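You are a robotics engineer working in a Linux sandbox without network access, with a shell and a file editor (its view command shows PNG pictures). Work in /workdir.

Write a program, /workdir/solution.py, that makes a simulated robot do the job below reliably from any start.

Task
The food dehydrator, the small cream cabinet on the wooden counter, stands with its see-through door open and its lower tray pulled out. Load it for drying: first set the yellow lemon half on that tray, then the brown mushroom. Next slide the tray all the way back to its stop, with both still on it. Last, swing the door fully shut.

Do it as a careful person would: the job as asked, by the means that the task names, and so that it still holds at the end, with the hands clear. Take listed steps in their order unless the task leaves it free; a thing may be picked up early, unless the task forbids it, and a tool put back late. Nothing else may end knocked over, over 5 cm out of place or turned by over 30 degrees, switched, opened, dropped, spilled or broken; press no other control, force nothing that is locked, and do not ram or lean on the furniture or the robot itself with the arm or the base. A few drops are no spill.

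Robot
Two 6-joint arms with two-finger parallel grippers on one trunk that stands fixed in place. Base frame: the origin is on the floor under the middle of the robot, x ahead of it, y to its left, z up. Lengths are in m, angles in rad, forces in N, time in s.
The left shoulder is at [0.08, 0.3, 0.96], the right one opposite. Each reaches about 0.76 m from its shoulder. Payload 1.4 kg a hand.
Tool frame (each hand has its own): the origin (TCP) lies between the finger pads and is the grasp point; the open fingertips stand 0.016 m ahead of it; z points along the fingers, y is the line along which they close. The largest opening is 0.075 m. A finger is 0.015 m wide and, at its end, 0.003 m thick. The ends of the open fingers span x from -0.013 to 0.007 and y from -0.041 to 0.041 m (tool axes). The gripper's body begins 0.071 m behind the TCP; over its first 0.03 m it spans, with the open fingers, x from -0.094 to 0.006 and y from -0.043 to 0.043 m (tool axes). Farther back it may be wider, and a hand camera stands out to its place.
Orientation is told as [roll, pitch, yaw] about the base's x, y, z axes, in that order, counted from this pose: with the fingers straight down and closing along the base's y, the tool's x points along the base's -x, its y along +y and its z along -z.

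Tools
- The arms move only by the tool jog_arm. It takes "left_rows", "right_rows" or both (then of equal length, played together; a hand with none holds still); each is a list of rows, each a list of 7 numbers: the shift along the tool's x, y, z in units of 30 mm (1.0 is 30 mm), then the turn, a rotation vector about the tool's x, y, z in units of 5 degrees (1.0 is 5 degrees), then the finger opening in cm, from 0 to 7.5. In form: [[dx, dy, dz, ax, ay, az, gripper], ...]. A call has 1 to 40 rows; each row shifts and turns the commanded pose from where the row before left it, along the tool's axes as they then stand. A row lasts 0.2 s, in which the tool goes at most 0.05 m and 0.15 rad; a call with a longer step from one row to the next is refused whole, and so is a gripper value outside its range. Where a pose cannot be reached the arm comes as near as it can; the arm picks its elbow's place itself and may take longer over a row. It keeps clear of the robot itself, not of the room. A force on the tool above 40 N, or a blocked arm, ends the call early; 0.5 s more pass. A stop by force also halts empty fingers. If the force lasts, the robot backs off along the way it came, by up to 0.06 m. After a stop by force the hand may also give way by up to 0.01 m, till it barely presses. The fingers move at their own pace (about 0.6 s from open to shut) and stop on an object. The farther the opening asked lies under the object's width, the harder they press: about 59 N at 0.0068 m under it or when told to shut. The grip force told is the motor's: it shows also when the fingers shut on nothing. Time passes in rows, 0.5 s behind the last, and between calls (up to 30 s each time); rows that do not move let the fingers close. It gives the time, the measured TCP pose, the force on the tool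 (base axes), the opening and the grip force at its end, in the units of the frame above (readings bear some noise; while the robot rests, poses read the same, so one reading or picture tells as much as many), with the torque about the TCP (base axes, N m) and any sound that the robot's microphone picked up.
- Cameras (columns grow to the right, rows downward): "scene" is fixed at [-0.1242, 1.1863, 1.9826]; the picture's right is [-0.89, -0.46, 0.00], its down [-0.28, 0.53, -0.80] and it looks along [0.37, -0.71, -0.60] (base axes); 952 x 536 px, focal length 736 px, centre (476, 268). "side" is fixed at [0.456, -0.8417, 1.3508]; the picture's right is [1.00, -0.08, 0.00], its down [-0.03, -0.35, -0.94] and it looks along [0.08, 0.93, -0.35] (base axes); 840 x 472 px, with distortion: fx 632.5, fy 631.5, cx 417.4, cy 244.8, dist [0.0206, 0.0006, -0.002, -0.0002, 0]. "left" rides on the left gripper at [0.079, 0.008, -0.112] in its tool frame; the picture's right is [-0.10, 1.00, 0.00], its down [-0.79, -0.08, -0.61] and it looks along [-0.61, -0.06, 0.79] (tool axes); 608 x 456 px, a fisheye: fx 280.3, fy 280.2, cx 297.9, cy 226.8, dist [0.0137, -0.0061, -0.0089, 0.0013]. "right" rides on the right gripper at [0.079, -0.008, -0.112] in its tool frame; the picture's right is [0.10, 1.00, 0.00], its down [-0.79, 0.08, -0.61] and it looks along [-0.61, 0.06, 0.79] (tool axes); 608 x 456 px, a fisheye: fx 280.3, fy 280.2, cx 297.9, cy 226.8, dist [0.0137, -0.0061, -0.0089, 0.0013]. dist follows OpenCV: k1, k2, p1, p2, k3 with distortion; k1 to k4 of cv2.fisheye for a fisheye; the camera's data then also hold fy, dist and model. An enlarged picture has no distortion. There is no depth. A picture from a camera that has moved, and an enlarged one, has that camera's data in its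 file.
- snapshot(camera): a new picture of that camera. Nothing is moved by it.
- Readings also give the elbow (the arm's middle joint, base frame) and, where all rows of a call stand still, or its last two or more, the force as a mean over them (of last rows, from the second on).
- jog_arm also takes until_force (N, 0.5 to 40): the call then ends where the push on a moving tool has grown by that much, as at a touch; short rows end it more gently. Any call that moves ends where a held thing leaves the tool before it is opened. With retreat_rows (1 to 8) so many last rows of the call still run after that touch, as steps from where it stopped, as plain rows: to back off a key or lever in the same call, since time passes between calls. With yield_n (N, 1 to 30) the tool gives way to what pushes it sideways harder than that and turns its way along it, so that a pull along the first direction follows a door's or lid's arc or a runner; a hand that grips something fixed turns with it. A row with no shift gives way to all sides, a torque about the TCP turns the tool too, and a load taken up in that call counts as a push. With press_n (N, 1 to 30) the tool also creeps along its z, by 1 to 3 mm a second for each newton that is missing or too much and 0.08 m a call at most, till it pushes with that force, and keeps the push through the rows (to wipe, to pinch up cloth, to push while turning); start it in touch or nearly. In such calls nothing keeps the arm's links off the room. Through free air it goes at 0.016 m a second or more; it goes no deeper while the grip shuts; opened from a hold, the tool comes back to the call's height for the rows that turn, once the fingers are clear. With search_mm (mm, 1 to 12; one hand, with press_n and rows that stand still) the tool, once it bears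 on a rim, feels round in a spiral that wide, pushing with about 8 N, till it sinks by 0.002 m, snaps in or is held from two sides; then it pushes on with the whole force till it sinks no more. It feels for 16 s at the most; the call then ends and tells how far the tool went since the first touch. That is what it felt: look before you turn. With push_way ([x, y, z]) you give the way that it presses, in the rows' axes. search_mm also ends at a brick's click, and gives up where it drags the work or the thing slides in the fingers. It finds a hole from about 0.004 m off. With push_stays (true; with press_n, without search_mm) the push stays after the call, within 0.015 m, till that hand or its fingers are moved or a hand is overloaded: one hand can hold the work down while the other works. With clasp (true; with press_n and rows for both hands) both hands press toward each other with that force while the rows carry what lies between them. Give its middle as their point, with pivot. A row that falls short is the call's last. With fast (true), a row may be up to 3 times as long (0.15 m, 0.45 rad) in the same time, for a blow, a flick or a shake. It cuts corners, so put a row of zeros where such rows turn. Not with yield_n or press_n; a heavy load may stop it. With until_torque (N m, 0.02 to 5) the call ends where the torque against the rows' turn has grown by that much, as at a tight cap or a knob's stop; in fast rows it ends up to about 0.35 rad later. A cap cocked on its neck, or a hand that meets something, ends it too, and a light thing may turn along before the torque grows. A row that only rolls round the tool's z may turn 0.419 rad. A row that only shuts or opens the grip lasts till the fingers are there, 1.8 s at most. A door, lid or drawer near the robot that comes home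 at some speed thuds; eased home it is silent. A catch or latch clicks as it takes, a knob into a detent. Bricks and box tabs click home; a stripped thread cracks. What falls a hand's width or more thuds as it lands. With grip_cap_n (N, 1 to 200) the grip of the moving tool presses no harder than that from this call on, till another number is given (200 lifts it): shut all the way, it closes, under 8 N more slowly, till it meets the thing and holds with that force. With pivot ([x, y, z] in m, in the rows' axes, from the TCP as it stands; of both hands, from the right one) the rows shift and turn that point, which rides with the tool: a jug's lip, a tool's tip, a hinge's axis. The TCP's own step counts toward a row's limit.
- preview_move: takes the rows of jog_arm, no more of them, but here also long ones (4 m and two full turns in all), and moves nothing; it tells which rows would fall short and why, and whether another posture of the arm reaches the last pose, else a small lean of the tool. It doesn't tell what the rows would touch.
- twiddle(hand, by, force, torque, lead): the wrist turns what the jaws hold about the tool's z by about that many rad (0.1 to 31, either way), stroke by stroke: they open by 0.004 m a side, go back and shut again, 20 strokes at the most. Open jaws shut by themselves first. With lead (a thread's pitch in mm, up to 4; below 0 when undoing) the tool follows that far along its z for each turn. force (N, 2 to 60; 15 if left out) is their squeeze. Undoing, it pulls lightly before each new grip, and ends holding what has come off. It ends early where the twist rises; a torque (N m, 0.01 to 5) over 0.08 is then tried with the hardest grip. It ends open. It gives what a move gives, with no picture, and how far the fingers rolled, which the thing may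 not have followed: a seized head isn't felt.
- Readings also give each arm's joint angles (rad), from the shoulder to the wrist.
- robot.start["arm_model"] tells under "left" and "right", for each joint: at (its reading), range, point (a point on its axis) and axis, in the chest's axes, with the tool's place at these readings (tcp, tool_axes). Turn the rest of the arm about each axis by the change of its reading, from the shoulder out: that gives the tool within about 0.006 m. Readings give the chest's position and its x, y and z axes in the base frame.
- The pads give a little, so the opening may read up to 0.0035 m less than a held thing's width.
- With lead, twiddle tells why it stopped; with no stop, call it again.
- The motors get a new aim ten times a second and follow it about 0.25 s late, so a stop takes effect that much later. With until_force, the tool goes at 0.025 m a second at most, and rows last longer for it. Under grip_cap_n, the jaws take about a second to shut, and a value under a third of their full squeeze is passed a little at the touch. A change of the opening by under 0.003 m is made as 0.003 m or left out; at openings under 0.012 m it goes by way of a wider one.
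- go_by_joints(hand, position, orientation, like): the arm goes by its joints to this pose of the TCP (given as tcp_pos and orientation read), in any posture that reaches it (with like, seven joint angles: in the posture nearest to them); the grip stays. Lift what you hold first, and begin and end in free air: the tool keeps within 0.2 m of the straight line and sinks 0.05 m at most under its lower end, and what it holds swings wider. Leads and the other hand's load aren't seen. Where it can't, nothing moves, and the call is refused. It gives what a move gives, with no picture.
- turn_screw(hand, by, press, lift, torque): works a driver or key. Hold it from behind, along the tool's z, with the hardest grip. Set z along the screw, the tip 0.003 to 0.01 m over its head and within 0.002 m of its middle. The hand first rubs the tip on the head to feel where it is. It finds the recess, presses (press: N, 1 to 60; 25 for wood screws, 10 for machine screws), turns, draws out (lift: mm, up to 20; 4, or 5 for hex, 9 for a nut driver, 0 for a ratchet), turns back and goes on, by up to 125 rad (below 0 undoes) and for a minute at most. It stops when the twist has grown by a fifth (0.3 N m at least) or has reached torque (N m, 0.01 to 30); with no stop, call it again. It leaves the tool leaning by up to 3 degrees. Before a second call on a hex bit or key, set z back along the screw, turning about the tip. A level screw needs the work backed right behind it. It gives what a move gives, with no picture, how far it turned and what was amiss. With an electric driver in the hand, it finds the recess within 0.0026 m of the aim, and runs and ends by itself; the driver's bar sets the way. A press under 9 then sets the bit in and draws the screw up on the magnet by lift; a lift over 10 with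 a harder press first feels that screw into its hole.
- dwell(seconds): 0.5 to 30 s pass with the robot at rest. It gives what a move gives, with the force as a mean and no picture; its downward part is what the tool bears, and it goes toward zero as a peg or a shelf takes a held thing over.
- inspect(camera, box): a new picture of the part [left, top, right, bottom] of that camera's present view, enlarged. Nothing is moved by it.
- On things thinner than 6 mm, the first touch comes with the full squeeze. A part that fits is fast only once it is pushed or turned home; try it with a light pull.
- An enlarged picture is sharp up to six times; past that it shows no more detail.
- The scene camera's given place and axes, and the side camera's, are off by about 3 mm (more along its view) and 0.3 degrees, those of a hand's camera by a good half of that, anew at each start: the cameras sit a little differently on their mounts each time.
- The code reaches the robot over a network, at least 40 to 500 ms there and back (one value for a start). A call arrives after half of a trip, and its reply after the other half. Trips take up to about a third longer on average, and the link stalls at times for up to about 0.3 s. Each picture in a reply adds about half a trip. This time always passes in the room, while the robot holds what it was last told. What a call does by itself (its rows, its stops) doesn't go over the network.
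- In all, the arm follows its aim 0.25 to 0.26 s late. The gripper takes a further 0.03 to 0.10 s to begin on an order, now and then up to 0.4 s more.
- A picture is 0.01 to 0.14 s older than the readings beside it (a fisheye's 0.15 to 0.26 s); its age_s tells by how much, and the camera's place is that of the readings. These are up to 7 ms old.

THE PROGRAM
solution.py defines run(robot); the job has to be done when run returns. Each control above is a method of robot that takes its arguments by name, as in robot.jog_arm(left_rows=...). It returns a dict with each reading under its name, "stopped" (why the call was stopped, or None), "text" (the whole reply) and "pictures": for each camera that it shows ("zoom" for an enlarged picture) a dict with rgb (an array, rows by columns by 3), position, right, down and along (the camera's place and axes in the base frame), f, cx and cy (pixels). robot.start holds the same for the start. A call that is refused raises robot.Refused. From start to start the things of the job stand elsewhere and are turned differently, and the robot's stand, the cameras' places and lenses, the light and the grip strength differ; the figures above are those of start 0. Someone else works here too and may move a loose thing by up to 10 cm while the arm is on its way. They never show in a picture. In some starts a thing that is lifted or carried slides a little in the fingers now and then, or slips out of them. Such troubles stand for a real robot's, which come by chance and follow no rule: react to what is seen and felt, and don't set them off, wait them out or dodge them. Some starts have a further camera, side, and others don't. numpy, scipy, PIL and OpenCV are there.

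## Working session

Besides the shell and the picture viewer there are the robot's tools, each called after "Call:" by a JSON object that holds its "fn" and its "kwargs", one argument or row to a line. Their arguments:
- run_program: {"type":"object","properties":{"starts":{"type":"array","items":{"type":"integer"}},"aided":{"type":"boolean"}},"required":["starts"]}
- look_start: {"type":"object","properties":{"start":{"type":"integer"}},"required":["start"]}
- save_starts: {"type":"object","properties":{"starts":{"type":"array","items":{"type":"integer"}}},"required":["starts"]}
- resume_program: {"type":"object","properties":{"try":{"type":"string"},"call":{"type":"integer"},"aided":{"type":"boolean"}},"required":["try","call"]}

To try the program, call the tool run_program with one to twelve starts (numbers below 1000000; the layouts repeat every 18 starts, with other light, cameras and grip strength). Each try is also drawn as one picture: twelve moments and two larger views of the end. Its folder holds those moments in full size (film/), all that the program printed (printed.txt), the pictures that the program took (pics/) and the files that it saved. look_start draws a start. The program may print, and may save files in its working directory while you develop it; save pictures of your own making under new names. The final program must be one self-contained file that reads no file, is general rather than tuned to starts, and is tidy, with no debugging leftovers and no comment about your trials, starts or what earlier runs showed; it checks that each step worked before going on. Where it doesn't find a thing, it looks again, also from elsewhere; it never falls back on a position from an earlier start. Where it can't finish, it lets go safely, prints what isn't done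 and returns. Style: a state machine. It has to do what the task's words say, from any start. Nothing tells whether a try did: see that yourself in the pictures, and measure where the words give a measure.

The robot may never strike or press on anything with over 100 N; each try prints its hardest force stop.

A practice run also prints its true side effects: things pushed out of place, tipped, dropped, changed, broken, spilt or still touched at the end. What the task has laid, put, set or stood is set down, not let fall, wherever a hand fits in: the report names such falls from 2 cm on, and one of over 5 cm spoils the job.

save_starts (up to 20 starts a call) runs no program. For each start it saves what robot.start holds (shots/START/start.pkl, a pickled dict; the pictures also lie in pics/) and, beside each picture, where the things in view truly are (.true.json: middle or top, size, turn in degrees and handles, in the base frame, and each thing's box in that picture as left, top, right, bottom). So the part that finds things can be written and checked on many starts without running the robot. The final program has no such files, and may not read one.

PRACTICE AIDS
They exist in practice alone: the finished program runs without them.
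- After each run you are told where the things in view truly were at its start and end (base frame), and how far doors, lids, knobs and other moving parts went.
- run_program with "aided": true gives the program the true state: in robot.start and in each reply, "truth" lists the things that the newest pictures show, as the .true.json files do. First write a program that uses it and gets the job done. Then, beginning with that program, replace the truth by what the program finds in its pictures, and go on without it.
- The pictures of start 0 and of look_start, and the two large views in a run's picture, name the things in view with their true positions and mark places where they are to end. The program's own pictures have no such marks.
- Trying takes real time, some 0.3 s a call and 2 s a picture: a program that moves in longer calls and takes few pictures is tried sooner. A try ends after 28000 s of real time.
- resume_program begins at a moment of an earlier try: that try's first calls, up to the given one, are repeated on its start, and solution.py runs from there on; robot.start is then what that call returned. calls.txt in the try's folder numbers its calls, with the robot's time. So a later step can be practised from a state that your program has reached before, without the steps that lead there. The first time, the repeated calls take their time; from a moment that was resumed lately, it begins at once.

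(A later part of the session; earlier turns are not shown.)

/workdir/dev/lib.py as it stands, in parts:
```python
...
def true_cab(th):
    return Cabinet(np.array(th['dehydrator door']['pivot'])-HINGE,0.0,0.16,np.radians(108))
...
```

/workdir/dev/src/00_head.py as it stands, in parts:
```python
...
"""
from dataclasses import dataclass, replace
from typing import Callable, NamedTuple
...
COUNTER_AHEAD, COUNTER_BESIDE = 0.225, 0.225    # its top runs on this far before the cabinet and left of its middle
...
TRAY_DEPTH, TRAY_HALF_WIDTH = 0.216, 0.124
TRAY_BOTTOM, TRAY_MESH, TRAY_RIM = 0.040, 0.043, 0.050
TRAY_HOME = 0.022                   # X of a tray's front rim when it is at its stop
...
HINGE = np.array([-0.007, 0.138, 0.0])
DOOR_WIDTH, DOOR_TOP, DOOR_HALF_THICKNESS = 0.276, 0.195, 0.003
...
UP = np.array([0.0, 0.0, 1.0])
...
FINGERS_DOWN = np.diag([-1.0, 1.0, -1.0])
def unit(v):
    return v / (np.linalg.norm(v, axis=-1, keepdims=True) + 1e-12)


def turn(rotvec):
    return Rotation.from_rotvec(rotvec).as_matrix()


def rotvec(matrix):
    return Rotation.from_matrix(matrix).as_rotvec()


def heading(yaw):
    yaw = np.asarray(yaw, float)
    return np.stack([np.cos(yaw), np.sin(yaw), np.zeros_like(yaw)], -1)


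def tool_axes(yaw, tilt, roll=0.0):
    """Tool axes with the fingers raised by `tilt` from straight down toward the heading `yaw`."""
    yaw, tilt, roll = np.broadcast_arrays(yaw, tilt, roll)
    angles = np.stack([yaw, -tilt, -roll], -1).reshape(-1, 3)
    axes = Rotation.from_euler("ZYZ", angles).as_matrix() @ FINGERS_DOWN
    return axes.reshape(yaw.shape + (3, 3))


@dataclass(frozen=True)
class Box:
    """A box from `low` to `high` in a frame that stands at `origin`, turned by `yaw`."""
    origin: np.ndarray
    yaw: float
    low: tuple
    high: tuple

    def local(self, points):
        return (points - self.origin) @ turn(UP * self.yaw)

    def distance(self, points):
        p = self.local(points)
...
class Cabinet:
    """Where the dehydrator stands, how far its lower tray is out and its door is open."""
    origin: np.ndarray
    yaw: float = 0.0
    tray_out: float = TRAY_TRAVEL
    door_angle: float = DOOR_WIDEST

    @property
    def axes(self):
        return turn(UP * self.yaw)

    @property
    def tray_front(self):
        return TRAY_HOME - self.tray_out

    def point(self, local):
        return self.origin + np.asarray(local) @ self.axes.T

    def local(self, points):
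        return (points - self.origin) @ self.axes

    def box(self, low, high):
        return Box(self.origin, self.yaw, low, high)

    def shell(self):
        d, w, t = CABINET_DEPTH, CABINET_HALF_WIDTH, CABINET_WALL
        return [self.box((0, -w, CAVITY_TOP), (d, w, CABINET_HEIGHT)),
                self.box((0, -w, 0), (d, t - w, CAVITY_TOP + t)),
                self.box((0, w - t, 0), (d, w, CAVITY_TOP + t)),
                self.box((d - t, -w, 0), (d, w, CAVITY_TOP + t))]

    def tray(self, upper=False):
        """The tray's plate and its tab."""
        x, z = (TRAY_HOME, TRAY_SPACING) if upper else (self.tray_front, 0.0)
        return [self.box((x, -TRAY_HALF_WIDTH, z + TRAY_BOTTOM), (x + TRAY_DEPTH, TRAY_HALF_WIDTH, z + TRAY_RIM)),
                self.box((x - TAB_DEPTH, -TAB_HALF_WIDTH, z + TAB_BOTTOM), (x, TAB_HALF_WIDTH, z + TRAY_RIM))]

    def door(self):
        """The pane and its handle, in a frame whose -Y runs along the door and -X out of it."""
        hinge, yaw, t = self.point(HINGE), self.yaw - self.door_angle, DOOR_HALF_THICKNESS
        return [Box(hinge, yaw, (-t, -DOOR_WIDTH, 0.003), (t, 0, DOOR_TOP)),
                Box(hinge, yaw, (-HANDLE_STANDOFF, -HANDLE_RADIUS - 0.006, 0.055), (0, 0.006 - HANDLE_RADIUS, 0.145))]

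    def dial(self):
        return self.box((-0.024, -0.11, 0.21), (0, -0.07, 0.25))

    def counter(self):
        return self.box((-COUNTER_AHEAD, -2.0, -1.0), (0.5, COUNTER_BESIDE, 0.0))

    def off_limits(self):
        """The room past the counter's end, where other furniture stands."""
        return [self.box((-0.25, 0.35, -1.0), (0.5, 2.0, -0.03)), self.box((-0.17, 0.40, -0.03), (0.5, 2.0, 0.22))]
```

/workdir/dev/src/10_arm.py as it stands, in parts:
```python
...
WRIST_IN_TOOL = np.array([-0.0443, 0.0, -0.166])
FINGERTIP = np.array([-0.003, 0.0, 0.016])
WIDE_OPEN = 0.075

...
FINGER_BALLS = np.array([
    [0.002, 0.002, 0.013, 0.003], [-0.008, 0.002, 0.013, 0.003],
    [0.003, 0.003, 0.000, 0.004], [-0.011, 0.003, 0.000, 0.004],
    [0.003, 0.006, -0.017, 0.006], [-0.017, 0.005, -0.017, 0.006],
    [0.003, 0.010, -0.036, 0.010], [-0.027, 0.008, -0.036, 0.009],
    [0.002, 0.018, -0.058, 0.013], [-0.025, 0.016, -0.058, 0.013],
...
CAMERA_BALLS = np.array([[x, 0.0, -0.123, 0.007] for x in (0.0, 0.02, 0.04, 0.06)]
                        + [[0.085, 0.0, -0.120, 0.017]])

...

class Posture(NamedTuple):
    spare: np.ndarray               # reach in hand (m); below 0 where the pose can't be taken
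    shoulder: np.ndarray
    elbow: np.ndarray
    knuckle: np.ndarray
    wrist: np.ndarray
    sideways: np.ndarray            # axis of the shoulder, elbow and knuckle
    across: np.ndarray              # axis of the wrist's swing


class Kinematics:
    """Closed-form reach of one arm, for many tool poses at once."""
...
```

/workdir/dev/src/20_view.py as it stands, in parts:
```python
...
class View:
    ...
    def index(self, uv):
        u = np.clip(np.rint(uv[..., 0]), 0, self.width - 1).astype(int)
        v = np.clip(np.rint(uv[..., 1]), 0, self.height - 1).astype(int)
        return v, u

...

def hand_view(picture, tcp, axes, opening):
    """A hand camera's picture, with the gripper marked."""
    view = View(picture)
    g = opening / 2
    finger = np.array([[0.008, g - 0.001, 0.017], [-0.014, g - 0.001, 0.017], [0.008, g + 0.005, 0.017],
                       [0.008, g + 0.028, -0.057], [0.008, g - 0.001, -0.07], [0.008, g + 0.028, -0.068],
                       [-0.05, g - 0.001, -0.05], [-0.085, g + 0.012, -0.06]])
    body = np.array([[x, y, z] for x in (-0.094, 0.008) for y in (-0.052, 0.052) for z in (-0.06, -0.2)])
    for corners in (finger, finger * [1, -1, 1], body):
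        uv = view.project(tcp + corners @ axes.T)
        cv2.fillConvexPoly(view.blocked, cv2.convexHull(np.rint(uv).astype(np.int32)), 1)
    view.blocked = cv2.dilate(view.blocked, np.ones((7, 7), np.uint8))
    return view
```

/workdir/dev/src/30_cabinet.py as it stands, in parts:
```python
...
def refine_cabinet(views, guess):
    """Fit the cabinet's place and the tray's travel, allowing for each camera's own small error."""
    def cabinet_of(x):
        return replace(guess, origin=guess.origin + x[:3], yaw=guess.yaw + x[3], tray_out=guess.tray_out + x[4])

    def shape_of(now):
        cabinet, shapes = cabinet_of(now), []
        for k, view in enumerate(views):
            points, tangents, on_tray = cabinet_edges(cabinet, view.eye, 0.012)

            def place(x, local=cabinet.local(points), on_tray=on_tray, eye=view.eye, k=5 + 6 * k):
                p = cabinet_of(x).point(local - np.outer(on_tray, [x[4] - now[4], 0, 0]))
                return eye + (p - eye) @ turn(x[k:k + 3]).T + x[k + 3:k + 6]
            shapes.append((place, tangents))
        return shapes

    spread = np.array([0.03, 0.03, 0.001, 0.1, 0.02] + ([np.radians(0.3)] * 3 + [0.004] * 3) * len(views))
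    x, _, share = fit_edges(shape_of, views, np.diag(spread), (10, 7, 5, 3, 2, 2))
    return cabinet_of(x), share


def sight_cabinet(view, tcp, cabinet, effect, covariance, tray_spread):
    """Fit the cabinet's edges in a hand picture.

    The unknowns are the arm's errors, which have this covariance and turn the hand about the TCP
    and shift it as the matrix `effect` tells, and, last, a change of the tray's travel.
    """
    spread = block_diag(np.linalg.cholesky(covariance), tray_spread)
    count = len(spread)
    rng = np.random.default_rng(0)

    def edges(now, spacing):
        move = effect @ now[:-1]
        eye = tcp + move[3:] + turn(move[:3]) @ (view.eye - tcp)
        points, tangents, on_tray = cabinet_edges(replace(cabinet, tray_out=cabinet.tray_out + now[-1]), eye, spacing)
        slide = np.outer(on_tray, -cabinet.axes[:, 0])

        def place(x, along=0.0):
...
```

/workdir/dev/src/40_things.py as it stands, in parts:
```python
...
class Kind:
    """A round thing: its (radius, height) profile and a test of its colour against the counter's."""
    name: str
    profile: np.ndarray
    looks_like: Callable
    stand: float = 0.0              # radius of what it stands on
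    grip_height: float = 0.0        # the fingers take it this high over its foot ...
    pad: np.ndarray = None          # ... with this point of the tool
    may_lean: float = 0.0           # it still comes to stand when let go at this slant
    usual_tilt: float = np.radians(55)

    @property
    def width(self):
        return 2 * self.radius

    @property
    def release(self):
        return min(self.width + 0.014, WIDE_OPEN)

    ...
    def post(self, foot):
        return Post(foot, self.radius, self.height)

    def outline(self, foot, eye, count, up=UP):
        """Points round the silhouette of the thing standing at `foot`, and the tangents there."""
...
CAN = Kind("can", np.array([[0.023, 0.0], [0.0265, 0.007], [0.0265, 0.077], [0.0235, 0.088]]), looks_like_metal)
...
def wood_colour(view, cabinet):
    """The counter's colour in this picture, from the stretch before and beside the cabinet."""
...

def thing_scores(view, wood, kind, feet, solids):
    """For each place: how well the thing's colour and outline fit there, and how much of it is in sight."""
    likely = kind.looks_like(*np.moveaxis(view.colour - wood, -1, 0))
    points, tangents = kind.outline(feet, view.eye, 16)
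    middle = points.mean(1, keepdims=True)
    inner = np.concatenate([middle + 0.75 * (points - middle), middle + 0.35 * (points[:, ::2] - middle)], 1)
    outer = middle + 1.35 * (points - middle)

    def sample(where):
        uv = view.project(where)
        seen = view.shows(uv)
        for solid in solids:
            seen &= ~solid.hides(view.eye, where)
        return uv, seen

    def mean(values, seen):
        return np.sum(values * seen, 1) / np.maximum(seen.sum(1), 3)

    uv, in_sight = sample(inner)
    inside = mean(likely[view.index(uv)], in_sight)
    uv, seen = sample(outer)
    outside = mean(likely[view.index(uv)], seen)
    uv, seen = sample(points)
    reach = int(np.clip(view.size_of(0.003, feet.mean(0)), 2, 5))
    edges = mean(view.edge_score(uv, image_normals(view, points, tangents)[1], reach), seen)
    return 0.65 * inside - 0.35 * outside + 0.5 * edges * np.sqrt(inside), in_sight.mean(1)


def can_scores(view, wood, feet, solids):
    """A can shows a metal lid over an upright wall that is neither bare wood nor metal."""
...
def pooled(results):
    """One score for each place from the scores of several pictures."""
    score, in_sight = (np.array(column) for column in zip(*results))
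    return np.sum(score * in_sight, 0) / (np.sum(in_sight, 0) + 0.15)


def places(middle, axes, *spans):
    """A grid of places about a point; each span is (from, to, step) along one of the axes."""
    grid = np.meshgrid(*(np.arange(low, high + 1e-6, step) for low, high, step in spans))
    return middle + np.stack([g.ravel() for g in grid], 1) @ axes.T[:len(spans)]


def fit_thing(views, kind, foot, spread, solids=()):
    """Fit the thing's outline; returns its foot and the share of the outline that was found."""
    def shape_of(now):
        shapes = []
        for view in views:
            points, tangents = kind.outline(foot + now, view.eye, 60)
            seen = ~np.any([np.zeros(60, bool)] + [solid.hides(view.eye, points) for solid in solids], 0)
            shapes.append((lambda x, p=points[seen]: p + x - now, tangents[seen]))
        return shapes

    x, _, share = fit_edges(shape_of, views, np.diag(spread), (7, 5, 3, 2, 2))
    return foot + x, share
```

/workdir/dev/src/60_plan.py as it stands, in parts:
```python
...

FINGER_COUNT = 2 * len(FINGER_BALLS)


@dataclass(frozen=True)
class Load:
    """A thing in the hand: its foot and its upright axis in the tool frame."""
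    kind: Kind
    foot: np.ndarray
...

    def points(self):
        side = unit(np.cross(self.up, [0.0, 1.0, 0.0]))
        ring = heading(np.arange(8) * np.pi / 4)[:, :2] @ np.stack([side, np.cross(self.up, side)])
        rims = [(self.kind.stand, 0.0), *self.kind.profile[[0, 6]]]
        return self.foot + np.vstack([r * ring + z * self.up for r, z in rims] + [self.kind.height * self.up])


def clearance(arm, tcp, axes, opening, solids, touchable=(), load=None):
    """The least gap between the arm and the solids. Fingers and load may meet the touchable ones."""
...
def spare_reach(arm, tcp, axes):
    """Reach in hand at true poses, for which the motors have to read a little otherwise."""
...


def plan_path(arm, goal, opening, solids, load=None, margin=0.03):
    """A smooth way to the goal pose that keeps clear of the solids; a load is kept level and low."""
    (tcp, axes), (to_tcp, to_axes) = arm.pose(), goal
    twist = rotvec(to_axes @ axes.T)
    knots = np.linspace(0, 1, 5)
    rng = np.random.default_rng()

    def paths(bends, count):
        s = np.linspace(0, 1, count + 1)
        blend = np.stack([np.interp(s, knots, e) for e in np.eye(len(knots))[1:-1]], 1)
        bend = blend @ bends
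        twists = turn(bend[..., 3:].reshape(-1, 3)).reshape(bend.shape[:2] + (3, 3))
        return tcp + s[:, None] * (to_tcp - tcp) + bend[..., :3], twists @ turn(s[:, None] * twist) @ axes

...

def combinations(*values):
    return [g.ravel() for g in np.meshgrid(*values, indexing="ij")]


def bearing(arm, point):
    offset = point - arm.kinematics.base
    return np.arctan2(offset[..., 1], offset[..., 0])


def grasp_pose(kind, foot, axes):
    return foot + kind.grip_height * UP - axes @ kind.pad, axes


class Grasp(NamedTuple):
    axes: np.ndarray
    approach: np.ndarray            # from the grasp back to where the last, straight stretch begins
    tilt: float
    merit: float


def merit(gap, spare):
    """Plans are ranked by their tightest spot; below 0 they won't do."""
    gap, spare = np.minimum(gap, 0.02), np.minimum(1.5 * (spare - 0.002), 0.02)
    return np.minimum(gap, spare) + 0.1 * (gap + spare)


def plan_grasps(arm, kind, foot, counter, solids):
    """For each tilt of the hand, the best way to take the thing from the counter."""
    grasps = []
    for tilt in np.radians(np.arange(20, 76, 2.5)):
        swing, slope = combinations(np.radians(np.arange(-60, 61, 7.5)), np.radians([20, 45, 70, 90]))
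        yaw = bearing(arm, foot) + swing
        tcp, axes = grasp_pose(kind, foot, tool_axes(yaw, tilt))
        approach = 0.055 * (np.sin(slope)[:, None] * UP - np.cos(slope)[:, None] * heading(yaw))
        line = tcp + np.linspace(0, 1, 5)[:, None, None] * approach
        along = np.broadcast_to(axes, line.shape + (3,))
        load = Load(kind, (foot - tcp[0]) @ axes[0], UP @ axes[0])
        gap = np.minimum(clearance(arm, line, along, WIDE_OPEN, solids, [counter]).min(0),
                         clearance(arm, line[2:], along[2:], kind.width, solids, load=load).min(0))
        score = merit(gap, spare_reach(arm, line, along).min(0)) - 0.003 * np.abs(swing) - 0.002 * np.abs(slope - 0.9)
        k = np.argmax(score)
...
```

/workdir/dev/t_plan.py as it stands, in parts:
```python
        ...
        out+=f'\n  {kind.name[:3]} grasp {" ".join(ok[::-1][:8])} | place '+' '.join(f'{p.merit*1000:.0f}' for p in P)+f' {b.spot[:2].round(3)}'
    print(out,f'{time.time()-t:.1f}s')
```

```bash
cd /workdir/dev
python3 - <<'E'
import re
def sub(f,a,b,n=1):
    s=open(f).read(); assert a in s,(f,a); open(f,'w').write(s.replace(a,b) if n==0 else s.replace(a,b,n))
sub('src/00_head.py','from dataclasses import','from collections import Counter\nfrom dataclasses import')
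sub('src/00_head.py','''@dataclass(frozen=True)
class Cabinet:''','''@dataclass(frozen=True)
class Balls:
    centres: np.ndarray
    radii: np.ndarray

    def distance(self, points):
        squares = np.sum(points ** 2, -1)[..., None] - 2 * points @ self.centres.T + np.sum(self.centres ** 2, -1)
        return (np.sqrt(np.maximum(squares, 0)) - self.radii).min(-1)


@dataclass(frozen=True)
class Cabinet:''')
sub('src/00_head.py','''    def counter(self):
        return self.box((-COUNTER_AHEAD, -2.0, -1.0), (0.5, COUNTER_BESIDE, 0.0))
''','''    def counter(self, piled=0.0):
        return self.box((-COUNTER_AHEAD, -2.0, -1.0), (0.5, COUNTER_BESIDE, piled))
''')
sub('src/10_arm.py','+ [[0.085, 0.0, -0.120, 0.017]])','+ [[0.085, y, -0.120, 0.0125] for y in (-0.007, 0.007)])')
sub('src/10_arm.py','''FINGERTIP = np.array([-0.003, 0.0, 0.016])
''','')
sub('src/10_arm.py','''class Posture(''','''def tip_corners(opening):
    return np.array([[x, y * (opening / 2 + 0.003), 0.016] for x in (-0.013, 0.007) for y in (-1, 1)])


class Posture(''')
sub('src/30_cabinet.py','''    """Fit the cabinet's place and the tray's travel, allowing for each camera's own small error."""''',
'''    """Fit the cabinet's place, the tray's travel and each camera's own small turn and shift."""''')
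sub('src/30_cabinet.py','return cabinet_of(x), share','return cabinet_of(x), -x[5:].reshape(-1, 6), share')
sub('src/20_view.py','''def hand_view(''','''def moved(picture, twist, position):
    """The same picture, with its camera turned by the matrix `twist` and put at `position`."""
    return {**picture, "position": position, **{name: twist @ picture[name] for name in ("right", "down", "along")}}


def hand_view(''')
sub('src/40_things.py','@dataclass(frozen=True)\nclass Kind','@dataclass(frozen=True, eq=False)\nclass Kind')
sub('src/40_things.py','def thing_scores(view, wood, kind, feet, solids):','def thing_scores(view, wood, kind, feet, solids, up=UP):')
sub('src/40_things.py','kind.outline(feet, view.eye, 16)','kind.outline(feet, view.eye, 16, up)')
sub('src/40_things.py','def fit_thing(views, kind, foot, spread, solids=()):','def fit_thing(views, kind, foot, spread, solids=(), up=UP):')
sub('src/40_things.py','kind.outline(foot + now, view.eye, 60)','kind.outline(foot + now, view.eye, 60, up)')
open('src/40_things.py','a').write('''

def find_food(views, cabinet, kind):
    """The likeliest place of the thing on the counter or on the tray, and its score."""
    inset = 0.02
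    feet = np.vstack([
        places(cabinet.origin, cabinet.axes, (-COUNTER_AHEAD, 0.16, 0.007), (-0.72, 0.14, 0.007)),
        places(cabinet.point([cabinet.tray_front, 0, TRAY_MESH]), cabinet.axes,
               (inset, TRAY_DEPTH - inset, 0.007), (inset - TRAY_HALF_WIDTH, TRAY_HALF_WIDTH - inset, 0.007))])
    solids = cabinet.shell() + cabinet.tray()[:1] + cabinet.tray(True)[:1]
    solids[4] = replace(solids[4], high=(*solids[4].high[:2], TRAY_MESH))
    score = pooled([thing_scores(view, wood_colour(view, cabinet), kind, feet, solids) for view in views])
    foot, _ = fit_thing(views, kind, feet[np.argmax(score)], [0.006, 0.006, 0.001], solids)
    return foot, score.max()


def find_cans(views, cabinet):
    feet = places(cabinet.origin, cabinet.axes, (-COUNTER_AHEAD, 0.1, 0.006), (-0.75, -0.16, 0.006))
    score = pooled([can_scores(view, wood_colour(view, cabinet), feet, cabinet.shell()) for view in views])
    cans = []
    while score.max() > 0.45:
        cans.append(CAN.post(feet[np.argmax(score)]))
        score[np.linalg.norm(feet - cans[-1].foot, axis=1) < CAN.width] = 0
    return cans


def spot_food(view, cabinet, kind, foot, up=UP):
    """Where a hand picture shows the thing that is expected at `foot`; None if it isn't near there."""
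    ahead = unit(foot - view.eye)
    side = unit(np.cross(ahead, UP))
    feet = places(foot, np.stack([ahead, side, np.cross(side, ahead)], 1),
                  (-0.02, 0.02, 0.005), (-0.021, 0.021, 0.003), (-0.015, 0.015, 0.003))
    score = pooled([thing_scores(view, wood_colour(view, cabinet), kind, feet, [], up)])
    best = np.argmax(score - 4 * np.linalg.norm(feet - foot, axis=1))
    found, share = fit_thing([view], kind, feet[best], [0.004] * 3, up=up)
    return found if score[best] > 0.4 and share > 0.4 else None
''')
E
cat > src/50_control.py <<'E'


# ------------------------------------------------------------------ moving an arm

ROW_SHIFT, ROW_TURN, MOST_ROWS = 0.03, np.radians(5), 40
FREE, CAREFUL, CREEP = 0.028, 0.012, 0.005          # tool travel in one row
FRICTION_LAG = np.radians([0.17, 0.65, 0.42, 0.38, 0.28, 0.3])      # each joint trails its command by so much
FIRST_DOUBT = np.concatenate([np.radians([1.0, 1.0, 1.2, 2.5, 2.5, 2.5]), [0.007, 0.007, 0.003]])
DRIFT = np.concatenate([np.radians([0.3, 0.3, 0.4, 0.8, 0.8, 0.8]), [0.001, 0.001, 0.001]])


class Blocked(Exception):
    """A move met something or lost its load, or no free way was found."""


def shifted(pose, shift):
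    return pose[0] + shift, pose[1]


class Arm:
    """One arm. Its poses are the hand's true ones, as far as the sightings so far tell."""

    def __init__(self, robot, hand, readings):
        self.robot, self.hand, self.readings = robot, hand, readings
        self.kinematics = Kinematics(robot.start, hand)
        self.errors, self.covariance = np.zeros(len(FIRST_DOUBT)), np.diag(FIRST_DOUBT ** 2)
        self.opening = self.width
        self.aim = self.reading()       # the reading that the present command gives in free air
        self.drag = np.zeros(6)         # which way friction holds each joint back, from -1 to 1

    @property
    def width(self):
        return float(np.clip(self.readings[f"{self.hand}_grip_width"], 0, WIDE_OPEN))

    @property
    def force(self):
        return np.array(self.readings[f"{self.hand}_wrist_force"])

    def reading(self):
        angles = self.readings[f"{self.hand}_orientation"]
        axes = Rotation.from_euler("xyz", angles).as_matrix() @ FINGERS_DOWN
        return np.array(self.readings[f"{self.hand}_tcp_pos"]), axes

    def pose(self):
        tcp, axes = self.reading()
        error = self.kinematics.effect(tcp, axes) @ self.errors
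        return tcp + error[3:], turn(error[:3]) @ axes

    def balls(self):
        return self.kinematics.balls(*self.pose(), self.width)

    def bulk(self):
        """The arm as an obstacle to the other one."""
        centres, radii = self.balls()
        keep = [2, 14, 22, 34, 37, *range(-11, -3)]
        return Balls(centres[keep], np.maximum(radii[keep], 0.05))

    def reading_for(self, tcp, axes):
        read_tcp, read_axes = tcp, axes
        for _ in range(3):
            error = self.kinematics.effect(read_tcp, read_axes) @ self.errors
            read_tcp, read_axes = tcp - error[3:], turn(-error[:3]) @ axes
        return read_tcp, read_axes

    def command(self):
        tcp, axes = self.aim
        lead = self.kinematics.effect(tcp, axes)[:, :6] @ (FRICTION_LAG * self.drag)
        return tcp + lead[3:], turn(lead[:3]) @ axes

    def jog(self, rows, **limits):
        """Play rows of [shift, turn]."""
        rows = [[*map(float, row), 100 * self.opening] for row in rows]
        for first in range(0, len(rows), MOST_ROWS):
            reply = self.robot.jog_arm(**{f"{self.hand}_rows": rows[first:first + MOST_ROWS]}, **limits)
            self.readings.update(reply)
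            if reply["stopped"] or "out of reach" in reply["text"]:
                self.aim = self.reading()
            if reply["stopped"]:
                raise Blocked(f"the {self.hand} arm was stopped: {reply['stopped']}")

    def follow(self, poses, step):
        """Go through the poses in straight lines, leading each joint by what friction takes."""
        rows, travel, command = [], 0.0, self.command()
        for pose in poses:
            (tcp, axes), (to_tcp, to_axes) = self.aim, self.reading_for(*pose)
            shift, twist = to_tcp - tcp, rotvec(to_axes @ axes.T)
            count = int(max(np.linalg.norm(shift) / step, np.linalg.norm(twist) / min(5 * step, 0.1))) + 1
            for share in np.arange(1, count + 1) / count:
                self.aim = tcp + share * shift, turn(share * twist) @ axes
                effect = self.kinematics.effect(*self.aim)[:, :6]
                joints = np.linalg.lstsq(effect, np.concatenate([twist, shift]) / count, rcond=1e-3)[0]
                self.drag = np.clip(self.drag + 8 * joints / FRICTION_LAG, -1, 1)
                (was, was_axes), command = command, self.command()
                rows.append(np.concatenate([(command[0] - was) @ was_axes / ROW_SHIFT,
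                                            rotvec(was_axes.T @ command[1]) / ROW_TURN]))
            travel += np.linalg.norm(shift) + 0.15 * np.linalg.norm(twist)
        self.covariance = self.covariance + np.diag(DRIFT ** 2) * (min(travel, 0.3) / 0.3)
        self.jog(rows + [np.zeros(6)])

    def go(self, poses, step, within=0.004):
        """Go through the poses in free air, then make up for what the soft joints leave of the last one."""
        self.follow(poses, step)
        for _ in range(3):
            self.aim = self.reading()
            if self.miss(poses[-1]) < within:
                break
            self.follow(poses[-1:], CAREFUL)

    def miss(self, pose):
        tcp, axes = self.pose()
        return max(np.linalg.norm(pose[0] - tcp), 0.1 * np.linalg.norm(rotvec(pose[1] @ axes.T)))

    def grip(self, opening, **limits):
        self.opening = float(np.clip(opening, 0, WIDE_OPEN))
        self.jog([np.zeros(6)] * 3, **limits)

    def snapshot(self):
        return self.robot.snapshot(camera=self.hand)["pictures"][self.hand]

    def view(self, picture):
        """A picture just taken by this hand, with its camera where it truly is."""
        (read_tcp, read_axes), (tcp, axes) = self.reading(), self.pose()
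        twist = axes @ read_axes.T
        return hand_view(moved(picture, twist, tcp + twist @ (picture["position"] - read_tcp)), tcp, axes, self.width)

    def sight(self, view, cabinet, tray_spread=0.001):
        """Learn the arm's errors from the cabinet in a hand picture; returns the tray's travel, or None."""
        effect = self.kinematics.effect(*self.reading())
        change, covariance, share = sight_cabinet(view, self.pose()[0], cabinet, effect, self.covariance, tray_spread)
        if share < 0.55:
            return None
        self.errors = self.errors + change[:-1]
        self.covariance = covariance[:-1, :-1] + np.diag(DRIFT ** 2) * 0.1
        return cabinet.tray_out + change[-1]
E
python3 - <<'E'
s=open('/workdir/dev/src/60_plan.py').read()
i=s.index('def combinations')
s=s[:i].replace('rng = np.random.default_rng()','rng = np.random.default_rng(0)')+'''def combinations(*values):
    return [g.ravel() for g in np.meshgrid(*values, indexing="ij")]


def bearing(arm, point):
    offset = point - arm.kinematics.base
    return np.arctan2(offset[..., 1], offset[..., 0])


def merit(gap, spare):
    """Plans are ranked by their tightest spot; below 0 they won't do."""
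    gap, spare = np.minimum(gap, 0.02), np.minimum(1.5 * (spare - 0.002), 0.02)
    return np.minimum(gap, spare) + 0.1 * (gap + spare)


def stroke(tcp, axes, way, count):
    """Poses along a straight way from each pose; the first index runs along the way."""
    line = tcp + np.linspace(0, 1, count)[:, None, None] * way
    return line, np.broadcast_to(axes, line.shape + (3,))


def grasp_pose(kind, foot, axes):
    return foot + kind.grip_height * UP - axes @ kind.pad, axes


def load_of(kind, foot, pose, up=UP):
    return Load(kind, (foot - pose[0]) @ pose[1], up @ pose[1])


class Grasp(NamedTuple):
    axes: np.ndarray
    approach: np.ndarray            # from the grasp back to where the last, straight stretch begins
    load: Load
    merit: float


def plan_grasps(arm, kind, foot, support, solids):
    """For each tilt of the hand, the best way to take the thing."""
    grasps = []
    for tilt in np.radians(np.arange(20, 76, 2.5)):
        swing, slope = combinations(np.radians(np.arange(-60, 61, 7.5)), np.radians([20, 45, 70, 90]))
        yaw = bearing(arm, foot) + swing
        tcp, axes = grasp_pose(kind, foot, tool_axes(yaw, tilt))
        approach = 0.055 * (np.sin(slope)[:, None] * UP - np.cos(slope)[:, None] * heading(yaw))
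        line, along = stroke(tcp, axes, approach, 5)
        load = load_of(kind, foot, (tcp[0], axes[0]))
        gap = np.minimum(clearance(arm, line, along, kind.release, solids, [support]).min(0),
                         clearance(arm, line[2:], along[2:], kind.width, solids, load=load).min(0))
        score = merit(gap, spare_reach(arm, line, along).min(0)) - 0.003 * np.abs(swing) - 0.002 * np.abs(slope - 0.9)
        k = np.argmax(score)
        grasps.append(Grasp(axes[k], approach[k], load, score[k]))
    return grasps


def resting_pose(load, spot, axes):
    """The pose in which the load just touches the surface at the spot."""
    lean = np.linalg.norm((axes @ load.up)[..., :2], axis=-1, keepdims=True)
    return spot + load.kind.stand * lean * UP - axes @ load.foot, axes


class Placing(NamedTuple):
    spot: np.ndarray
    axes: np.ndarray
    merit: float


def placing_options(arm, load, cabinet, solids, leans=(0.0,)):
    """All ways to set the load on the tray: spots, hand poses and merits."""
    inset = 0.04
    x, y, swing, lean = combinations(np.arange(cabinet.tray_front + inset, -0.01, 0.017),
                                     np.linspace(inset - TRAY_HALF_WIDTH, TRAY_HALF_WIDTH - inset, 10),
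                                     np.radians([-24, -12, 0, 12, 24]), leans)
    spots = cabinet.point(np.stack([x, y, np.full_like(x, TRAY_MESH)], 1))
    tcp, axes = resting_pose(load, spots, tool_axes(bearing(arm, spots) + swing, load.level_tilt + lean))
    line, along = stroke(tcp, axes, HOVER * UP, 2)
    gap = clearance(arm, line, along, load.kind.release, solids, cabinet.tray(), load).min(0)

    def within_rim(x, y):
        return np.minimum(TRAY_HALF_WIDTH - np.abs(y), x - cabinet.tray_front)

    fingers = cabinet.local(arm.kinematics.balls(tcp, axes, load.kind.release)[0][:, :FINGER_COUNT])
    finger_gap = np.where(fingers[..., 2] < TRAY_RIM + 0.008, within_rim(fingers[..., 0], fingers[..., 1]) - 0.006, 1.0)
    score = merit(np.minimum(gap, finger_gap.min(1)), spare_reach(arm, line, along).min(0))
    score += 0.15 * np.minimum(within_rim(x, y) - 0.06, 0) - 0.003 * np.abs(swing)
    return spots, tcp, axes, score - 0.008 * np.abs(lean) / load.kind.may_lean


def plan_placing(arm, load, cabinet, solids, next_kind=None):
    """The best place on the tray, which leaves room for the thing that comes next."""
    kind = load.kind
    spots, _, axes, score = placing_options(arm, load, cabinet, solids, kind.may_lean * np.array([-0.5, 0, 0.5, 1]))
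    if next_kind:
        next_load = load_of(next_kind, np.zeros(3), grasp_pose(next_kind, np.zeros(3), tool_axes(0.0, USUAL_TILT)))
        later_spots, tcp, later_axes, later = placing_options(arm, next_load, cabinet, solids)
        best = np.argsort(-later)[:60]
        centres, radii = arm.kinematics.balls(tcp[best], later_axes[best], next_kind.release)
        for spot in np.unique(spots, axis=0):
            gap = np.minimum((kind.post(spot).distance(centres) - radii).min(1),
                             np.linalg.norm(later_spots[best] - spot, axis=1) - kind.radius - next_kind.radius)
            here = np.all(spots == spot, 1)
            left = np.minimum(later[best], 1.2 * gap).max()
            score[here] = 0.7 * np.minimum(score[here], left) + 0.15 * (score[here] + left)
    k = np.argmax(score)
    return Placing(spots[k], axes[k], score[k])


def touch_pose(point, inward, axes, opening):
    """The pose in which the fingertips meet, about this point, an upright face that is pushed `inward`."""
    corners = tip_corners(opening) @ np.swapaxes(axes, -1, -2)
    middle = corners.mean(-2)
    lead = np.sum((corners - middle[..., None, :]) * inward[..., None, :], -1).max(-1, keepdims=True)
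    return point - middle - lead * inward, axes


class Push(NamedTuple):
    arm: Arm
    home: tuple                     # the hand's pose with the tray at its stop
    merit: float


def plan_push(arm, cabinet, solids):
    """How to push the tray by its front rim. The fingertips stand askew, so that they bridge the thin rim."""
    side, tilt, roll, swing = combinations([-0.1, -0.08, -0.06, 0.06, 0.08, 0.1], np.radians([70, 76, 82]),
                                           np.radians([-60, 60]), np.radians([-20, -10, 0, 10, 20]))
    rim = cabinet.point([TRAY_HOME, 0, (TRAY_BOTTOM + TRAY_RIM) / 2]) + side[:, None] * cabinet.axes[:, 1]
    inward = cabinet.axes[:, 0]
    yaw = bearing(arm, rim) + swing
    tcp, axes = touch_pose(rim, inward, tool_axes(yaw, tilt, roll), PUSH_OPENING)
    line, along = stroke(tcp + 0.005 * inward, axes, -(cabinet.tray_out + RUN_UP) * inward, 12)
    gap = clearance(arm, line, along, PUSH_OPENING, solids).min(0)
    score = merit(gap, spare_reach(arm, line, along).min(0)) - 0.006 * np.abs(yaw - cabinet.yaw) + 0.006 * (tilt - 1.3)
    k = np.argmax(score)
    return Push(arm, (tcp[k], axes[k]), score[k])


def door_touch(arm, cabinet, angle, radius, height, tilt, slant):
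    """The pose in which the shut fingers touch the door's outer face, at most `slant` off square."""
    inward = cabinet.yaw - angle
    point = (cabinet.point(HINGE) + np.multiply.outer(radius, heading(inward - np.pi / 2))
             + np.multiply.outer(height, UP) - DOOR_HALF_THICKNESS * heading(inward))
    yaw = np.clip(bearing(arm, point), inward - slant, inward + slant)
    return touch_pose(point, heading(inward), tool_axes(yaw, tilt), 0.0)


class Swing(NamedTuple):
    arm: Arm
    poses: list                     # from clear of the door to where this arm leaves it
    end_angle: float
    merit: float


def plan_swing(arm, cabinet, solids):
    """The push on the door's outer face with which this arm brings it farthest toward shut."""
    options = combinations(np.arange(0.1, 0.235, 0.022), [0.115, 0.14, 0.165],
                           np.radians([55, 68, 80]), np.radians([30, 42, 54]))
    first = cabinet.door_angle + RUN_UP / 0.2
    angles = np.linspace(first, 0, int(first / np.radians(6)) + 2)
    merits = []
    for angle in angles:
        tcp, axes = door_touch(arm, cabinet, angle, *options)
        pane, handle = replace(cabinet, door_angle=angle).door()
        gap = np.minimum(clearance(arm, tcp, axes, 0.0, [handle], [pane]),
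                         clearance(arm, tcp - 0.008 * heading(cabinet.yaw - angle), axes, 0.0, solids))
        merits.append(merit(gap, spare_reach(arm, tcp, axes) - 0.005))
    merits = np.minimum.accumulate(merits, 0)
    radius = options[0]
    fits = (merits > 0.008) & ((angles[:, None] > HAND_OVER) | (radius > 0.17))
    last = np.where(fits[-1], len(angles) - 1, np.sum(fits & (angles[:, None] > HAND_OVER), 0) - 1)
    score = np.where(last > 1, merits[last, np.arange(len(last))] + 0.1 * radius - 0.2 * angles[last], -1.0)
    k = np.argmax(score)
    poses = [door_touch(arm, cabinet, angle, *(values[k] for values in options)) for angle in angles[:last[k] + 1]]
    return Swing(arm, poses, angles[last[k]], score[k])
'''
s=s.replace('''FINGER_COUNT = 2 * len(FINGER_BALLS)
''','''FINGER_COUNT = 2 * len(FINGER_BALLS)
USUAL_TILT = np.radians(55)
HOVER = 0.025                       # a load waits this high over the tray
RUN_UP = 0.03                       # a push begins this far before what it pushes
PUSH_OPENING = 0.008
HAND_OVER = np.radians(25)          # an arm that can't shut the door leaves it at least this wide
''').replace('''    def points(self):''','''    @property
    def level_tilt(self):
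        """The hand's tilt at which the thing stands upright."""
        return np.arctan2(-self.up[0], -self.up[2])

    def points(self):''')
open('/workdir/dev/src/60_plan.py','w').write(s)
s=open('/workdir/dev/src/40_things.py').read().replace('    usual_tilt: float = np.radians(55)\n','')
open('/workdir/dev/src/40_things.py','w').write(s)
E
cat > t_plan2.py <<'E'
from lib import *
class R: pass
for s in range(18):
    st,th=load(s); T=true_cab(th); r=R(); r.start=st; rd=dict(st); arms=[Arm(r,h,rd) for h in('right','left')]
    cans=[CAN.post(np.array(th[n]['centre'][:2]+[.9])) for n in th if ' can' in n]
    fixed=T.shell()+T.tray(True)+[T.dial(),T.counter()]+T.off_limits()+cans
    t=time.time(); out=f'{s} push'
    for a in arms:
        p=plan_push(a,T,fixed+T.door()); out+=f' {a.hand[0]} {p.merit*1000:.0f} Y{T.local(p.home[0])[1]:.3f} t{np.degrees(np.arccos(-p.home[1][2,2])):.0f} y{np.degrees(np.arctan2(p.home[1][1,2],p.home[1][0,2])):.0f}'
    C=replace(T,tray_out=0)
    for i in range(3):
        w=max((plan_swing(a,C,fixed) for a in arms),key=lambda w:w.merit); q=C.local(w.poses[-1][0])
        out+=f' | {w.arm.hand[0]} to {np.degrees(w.end_angle):.0f} m{w.merit+.2*w.end_angle:.3f} r{np.linalg.norm((q-HINGE)[:2]):.2f} z{q[2]:.2f} t{np.degrees(np.arccos(-w.poses[-1][1][2,2])):.0f}'
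        if i==0:
            try:
                P=plan_path(w.arm,w.poses[0],0,fixed+C.door()); out+=f' path gap {min(clearance(w.arm,p,R_,0,fixed+C.door()) for p,R_ in P):.3f} start {clearance(w.arm,*w.arm.pose(),.075,fixed+C.door()):.3f}'
            except Blocked: out+=' NOPATH'
        C=replace(C,door_angle=w.end_angle)
        if w.end_angle==0: break
    print(out,f'{time.time()-t:.1f}s')
E
python3 t_plan2.py
```

```text
0 push r 24 Y-0.077 t70 y0 l 23 Y0.062 t70 y3 | l to 0 m0.037 r0.18 z0.16 t80 path gap 0.029 start 0.010 2.6s
1 push r 20 Y-0.079 t76 y5 l -1 Y0.057 t82 y0 | l to 29 m0.039 r0.23 z0.16 t80 path gap 0.019 start 0.029 | r to 0 m0.040 r0.24 z0.16 t80 2.8s
2 push r 24 Y-0.077 t70 y0 l 23 Y0.062 t70 y3 | l to 0 m0.037 r0.18 z0.16 t80 path gap 0.029 start 0.012 2.5s
3 push r 23 Y-0.057 t70 y-2 l 17 Y0.063 t76 y-1 | l to 29 m0.045 r0.21 z0.17 t68 path gap 0.029 start 0.018 | r to 0 m0.044 r0.24 z0.17 t68 2.8s
4 push r 24 Y-0.077 t70 y0 l 23 Y0.062 t70 y3 | l to 0 m0.037 r0.18 z0.16 t80 path gap 0.029 start 0.009 2.6s
5 push r 11 Y-0.082 t76 y17 l 24 Y-0.083 t70 y-0 | l to 29 m0.022 r0.13 z0.16 t80 path gap 0.017 start 0.017 | l to 0 m0.045 r0.21 z0.16 t80 2.8s
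6 push r 23 Y-0.083 t70 y2 l 23 Y0.062 t70 y2 | l to 0 m0.043 r0.18 z0.17 t68 path gap 0.028 start 0.000 2.6s
7 push r 23 Y-0.083 t70 y2 l 1 Y0.064 t82 y-4 | l to 29 m0.040 r0.23 z0.16 t80 path gap 0.020 start 0.006 | r to 0 m0.045 r0.21 z0.17 t68 2.8s
8 push r 23 Y-0.057 t70 y-2 l 17 Y0.063 t76 y-1 | l to 29 m0.045 r0.21 z0.17 t68 path gap 0.029 start 0.014 | r to 0 m0.044 r0.24 z0.17 t68 2.8s
9 push r 23 Y-0.084 t70 y5 l 23 Y-0.062 t70 y-4 | l to 0 m0.045 r0.20 z0.17 t68 path gap 0.026 start 0.015 2.6s
10 push r 23 Y-0.083 t70 y2 l 23 Y0.062 t70 y2 | l to 0 m0.043 r0.18 z0.17 t68 path gap 0.029 start -0.000 2.5s
11 push r 23 Y-0.062 t70 y-1 l 21 Y-0.060 t70 y-11 | l to 0 m0.039 r0.22 z0.16 t80 path gap 0.019 start 0.004 2.4s
12 push r 24 Y-0.077 t70 y0 l 23 Y0.062 t70 y3 | l to 0 m0.037 r0.18 z0.16 t80 path gap 0.029 start 0.012 2.3s
13 push r 23 Y-0.084 t70 y5 l 23 Y-0.062 t70 y-4 | l to 0 m0.045 r0.20 z0.17 t68 path gap 0.026 start 0.018 2.3s
14 push r 24 Y-0.077 t70 y0 l 23 Y0.062 t70 y3 | l to 0 m0.037 r0.18 z0.16 t80 path gap 0.029 start 0.009 2.4s
15 push r 24 Y-0.077 t70 y0 l 23 Y0.062 t70 y3 | l to 0 m0.037 r0.18 z0.16 t80 path gap 0.029 start 0.011 2.3s
16 push r 20 Y-0.079 t76 y5 l -1 Y0.057 t82 y0 | l to 29 m0.039 r0.23 z0.16 t80 path gap 0.019 start 0.025 | r to 0 m0.040 r0.24 z0.16 t80 2.6s
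17 push r 23 Y-0.057 t70 y-2 l 17 Y0.063 t76 y-1 | l to 29 m0.045 r0.21 z0.17 t68 path gap 0.029 start 0.015 | r to 0 m0.044 r0.24 z0.17 t68 2.5s
```

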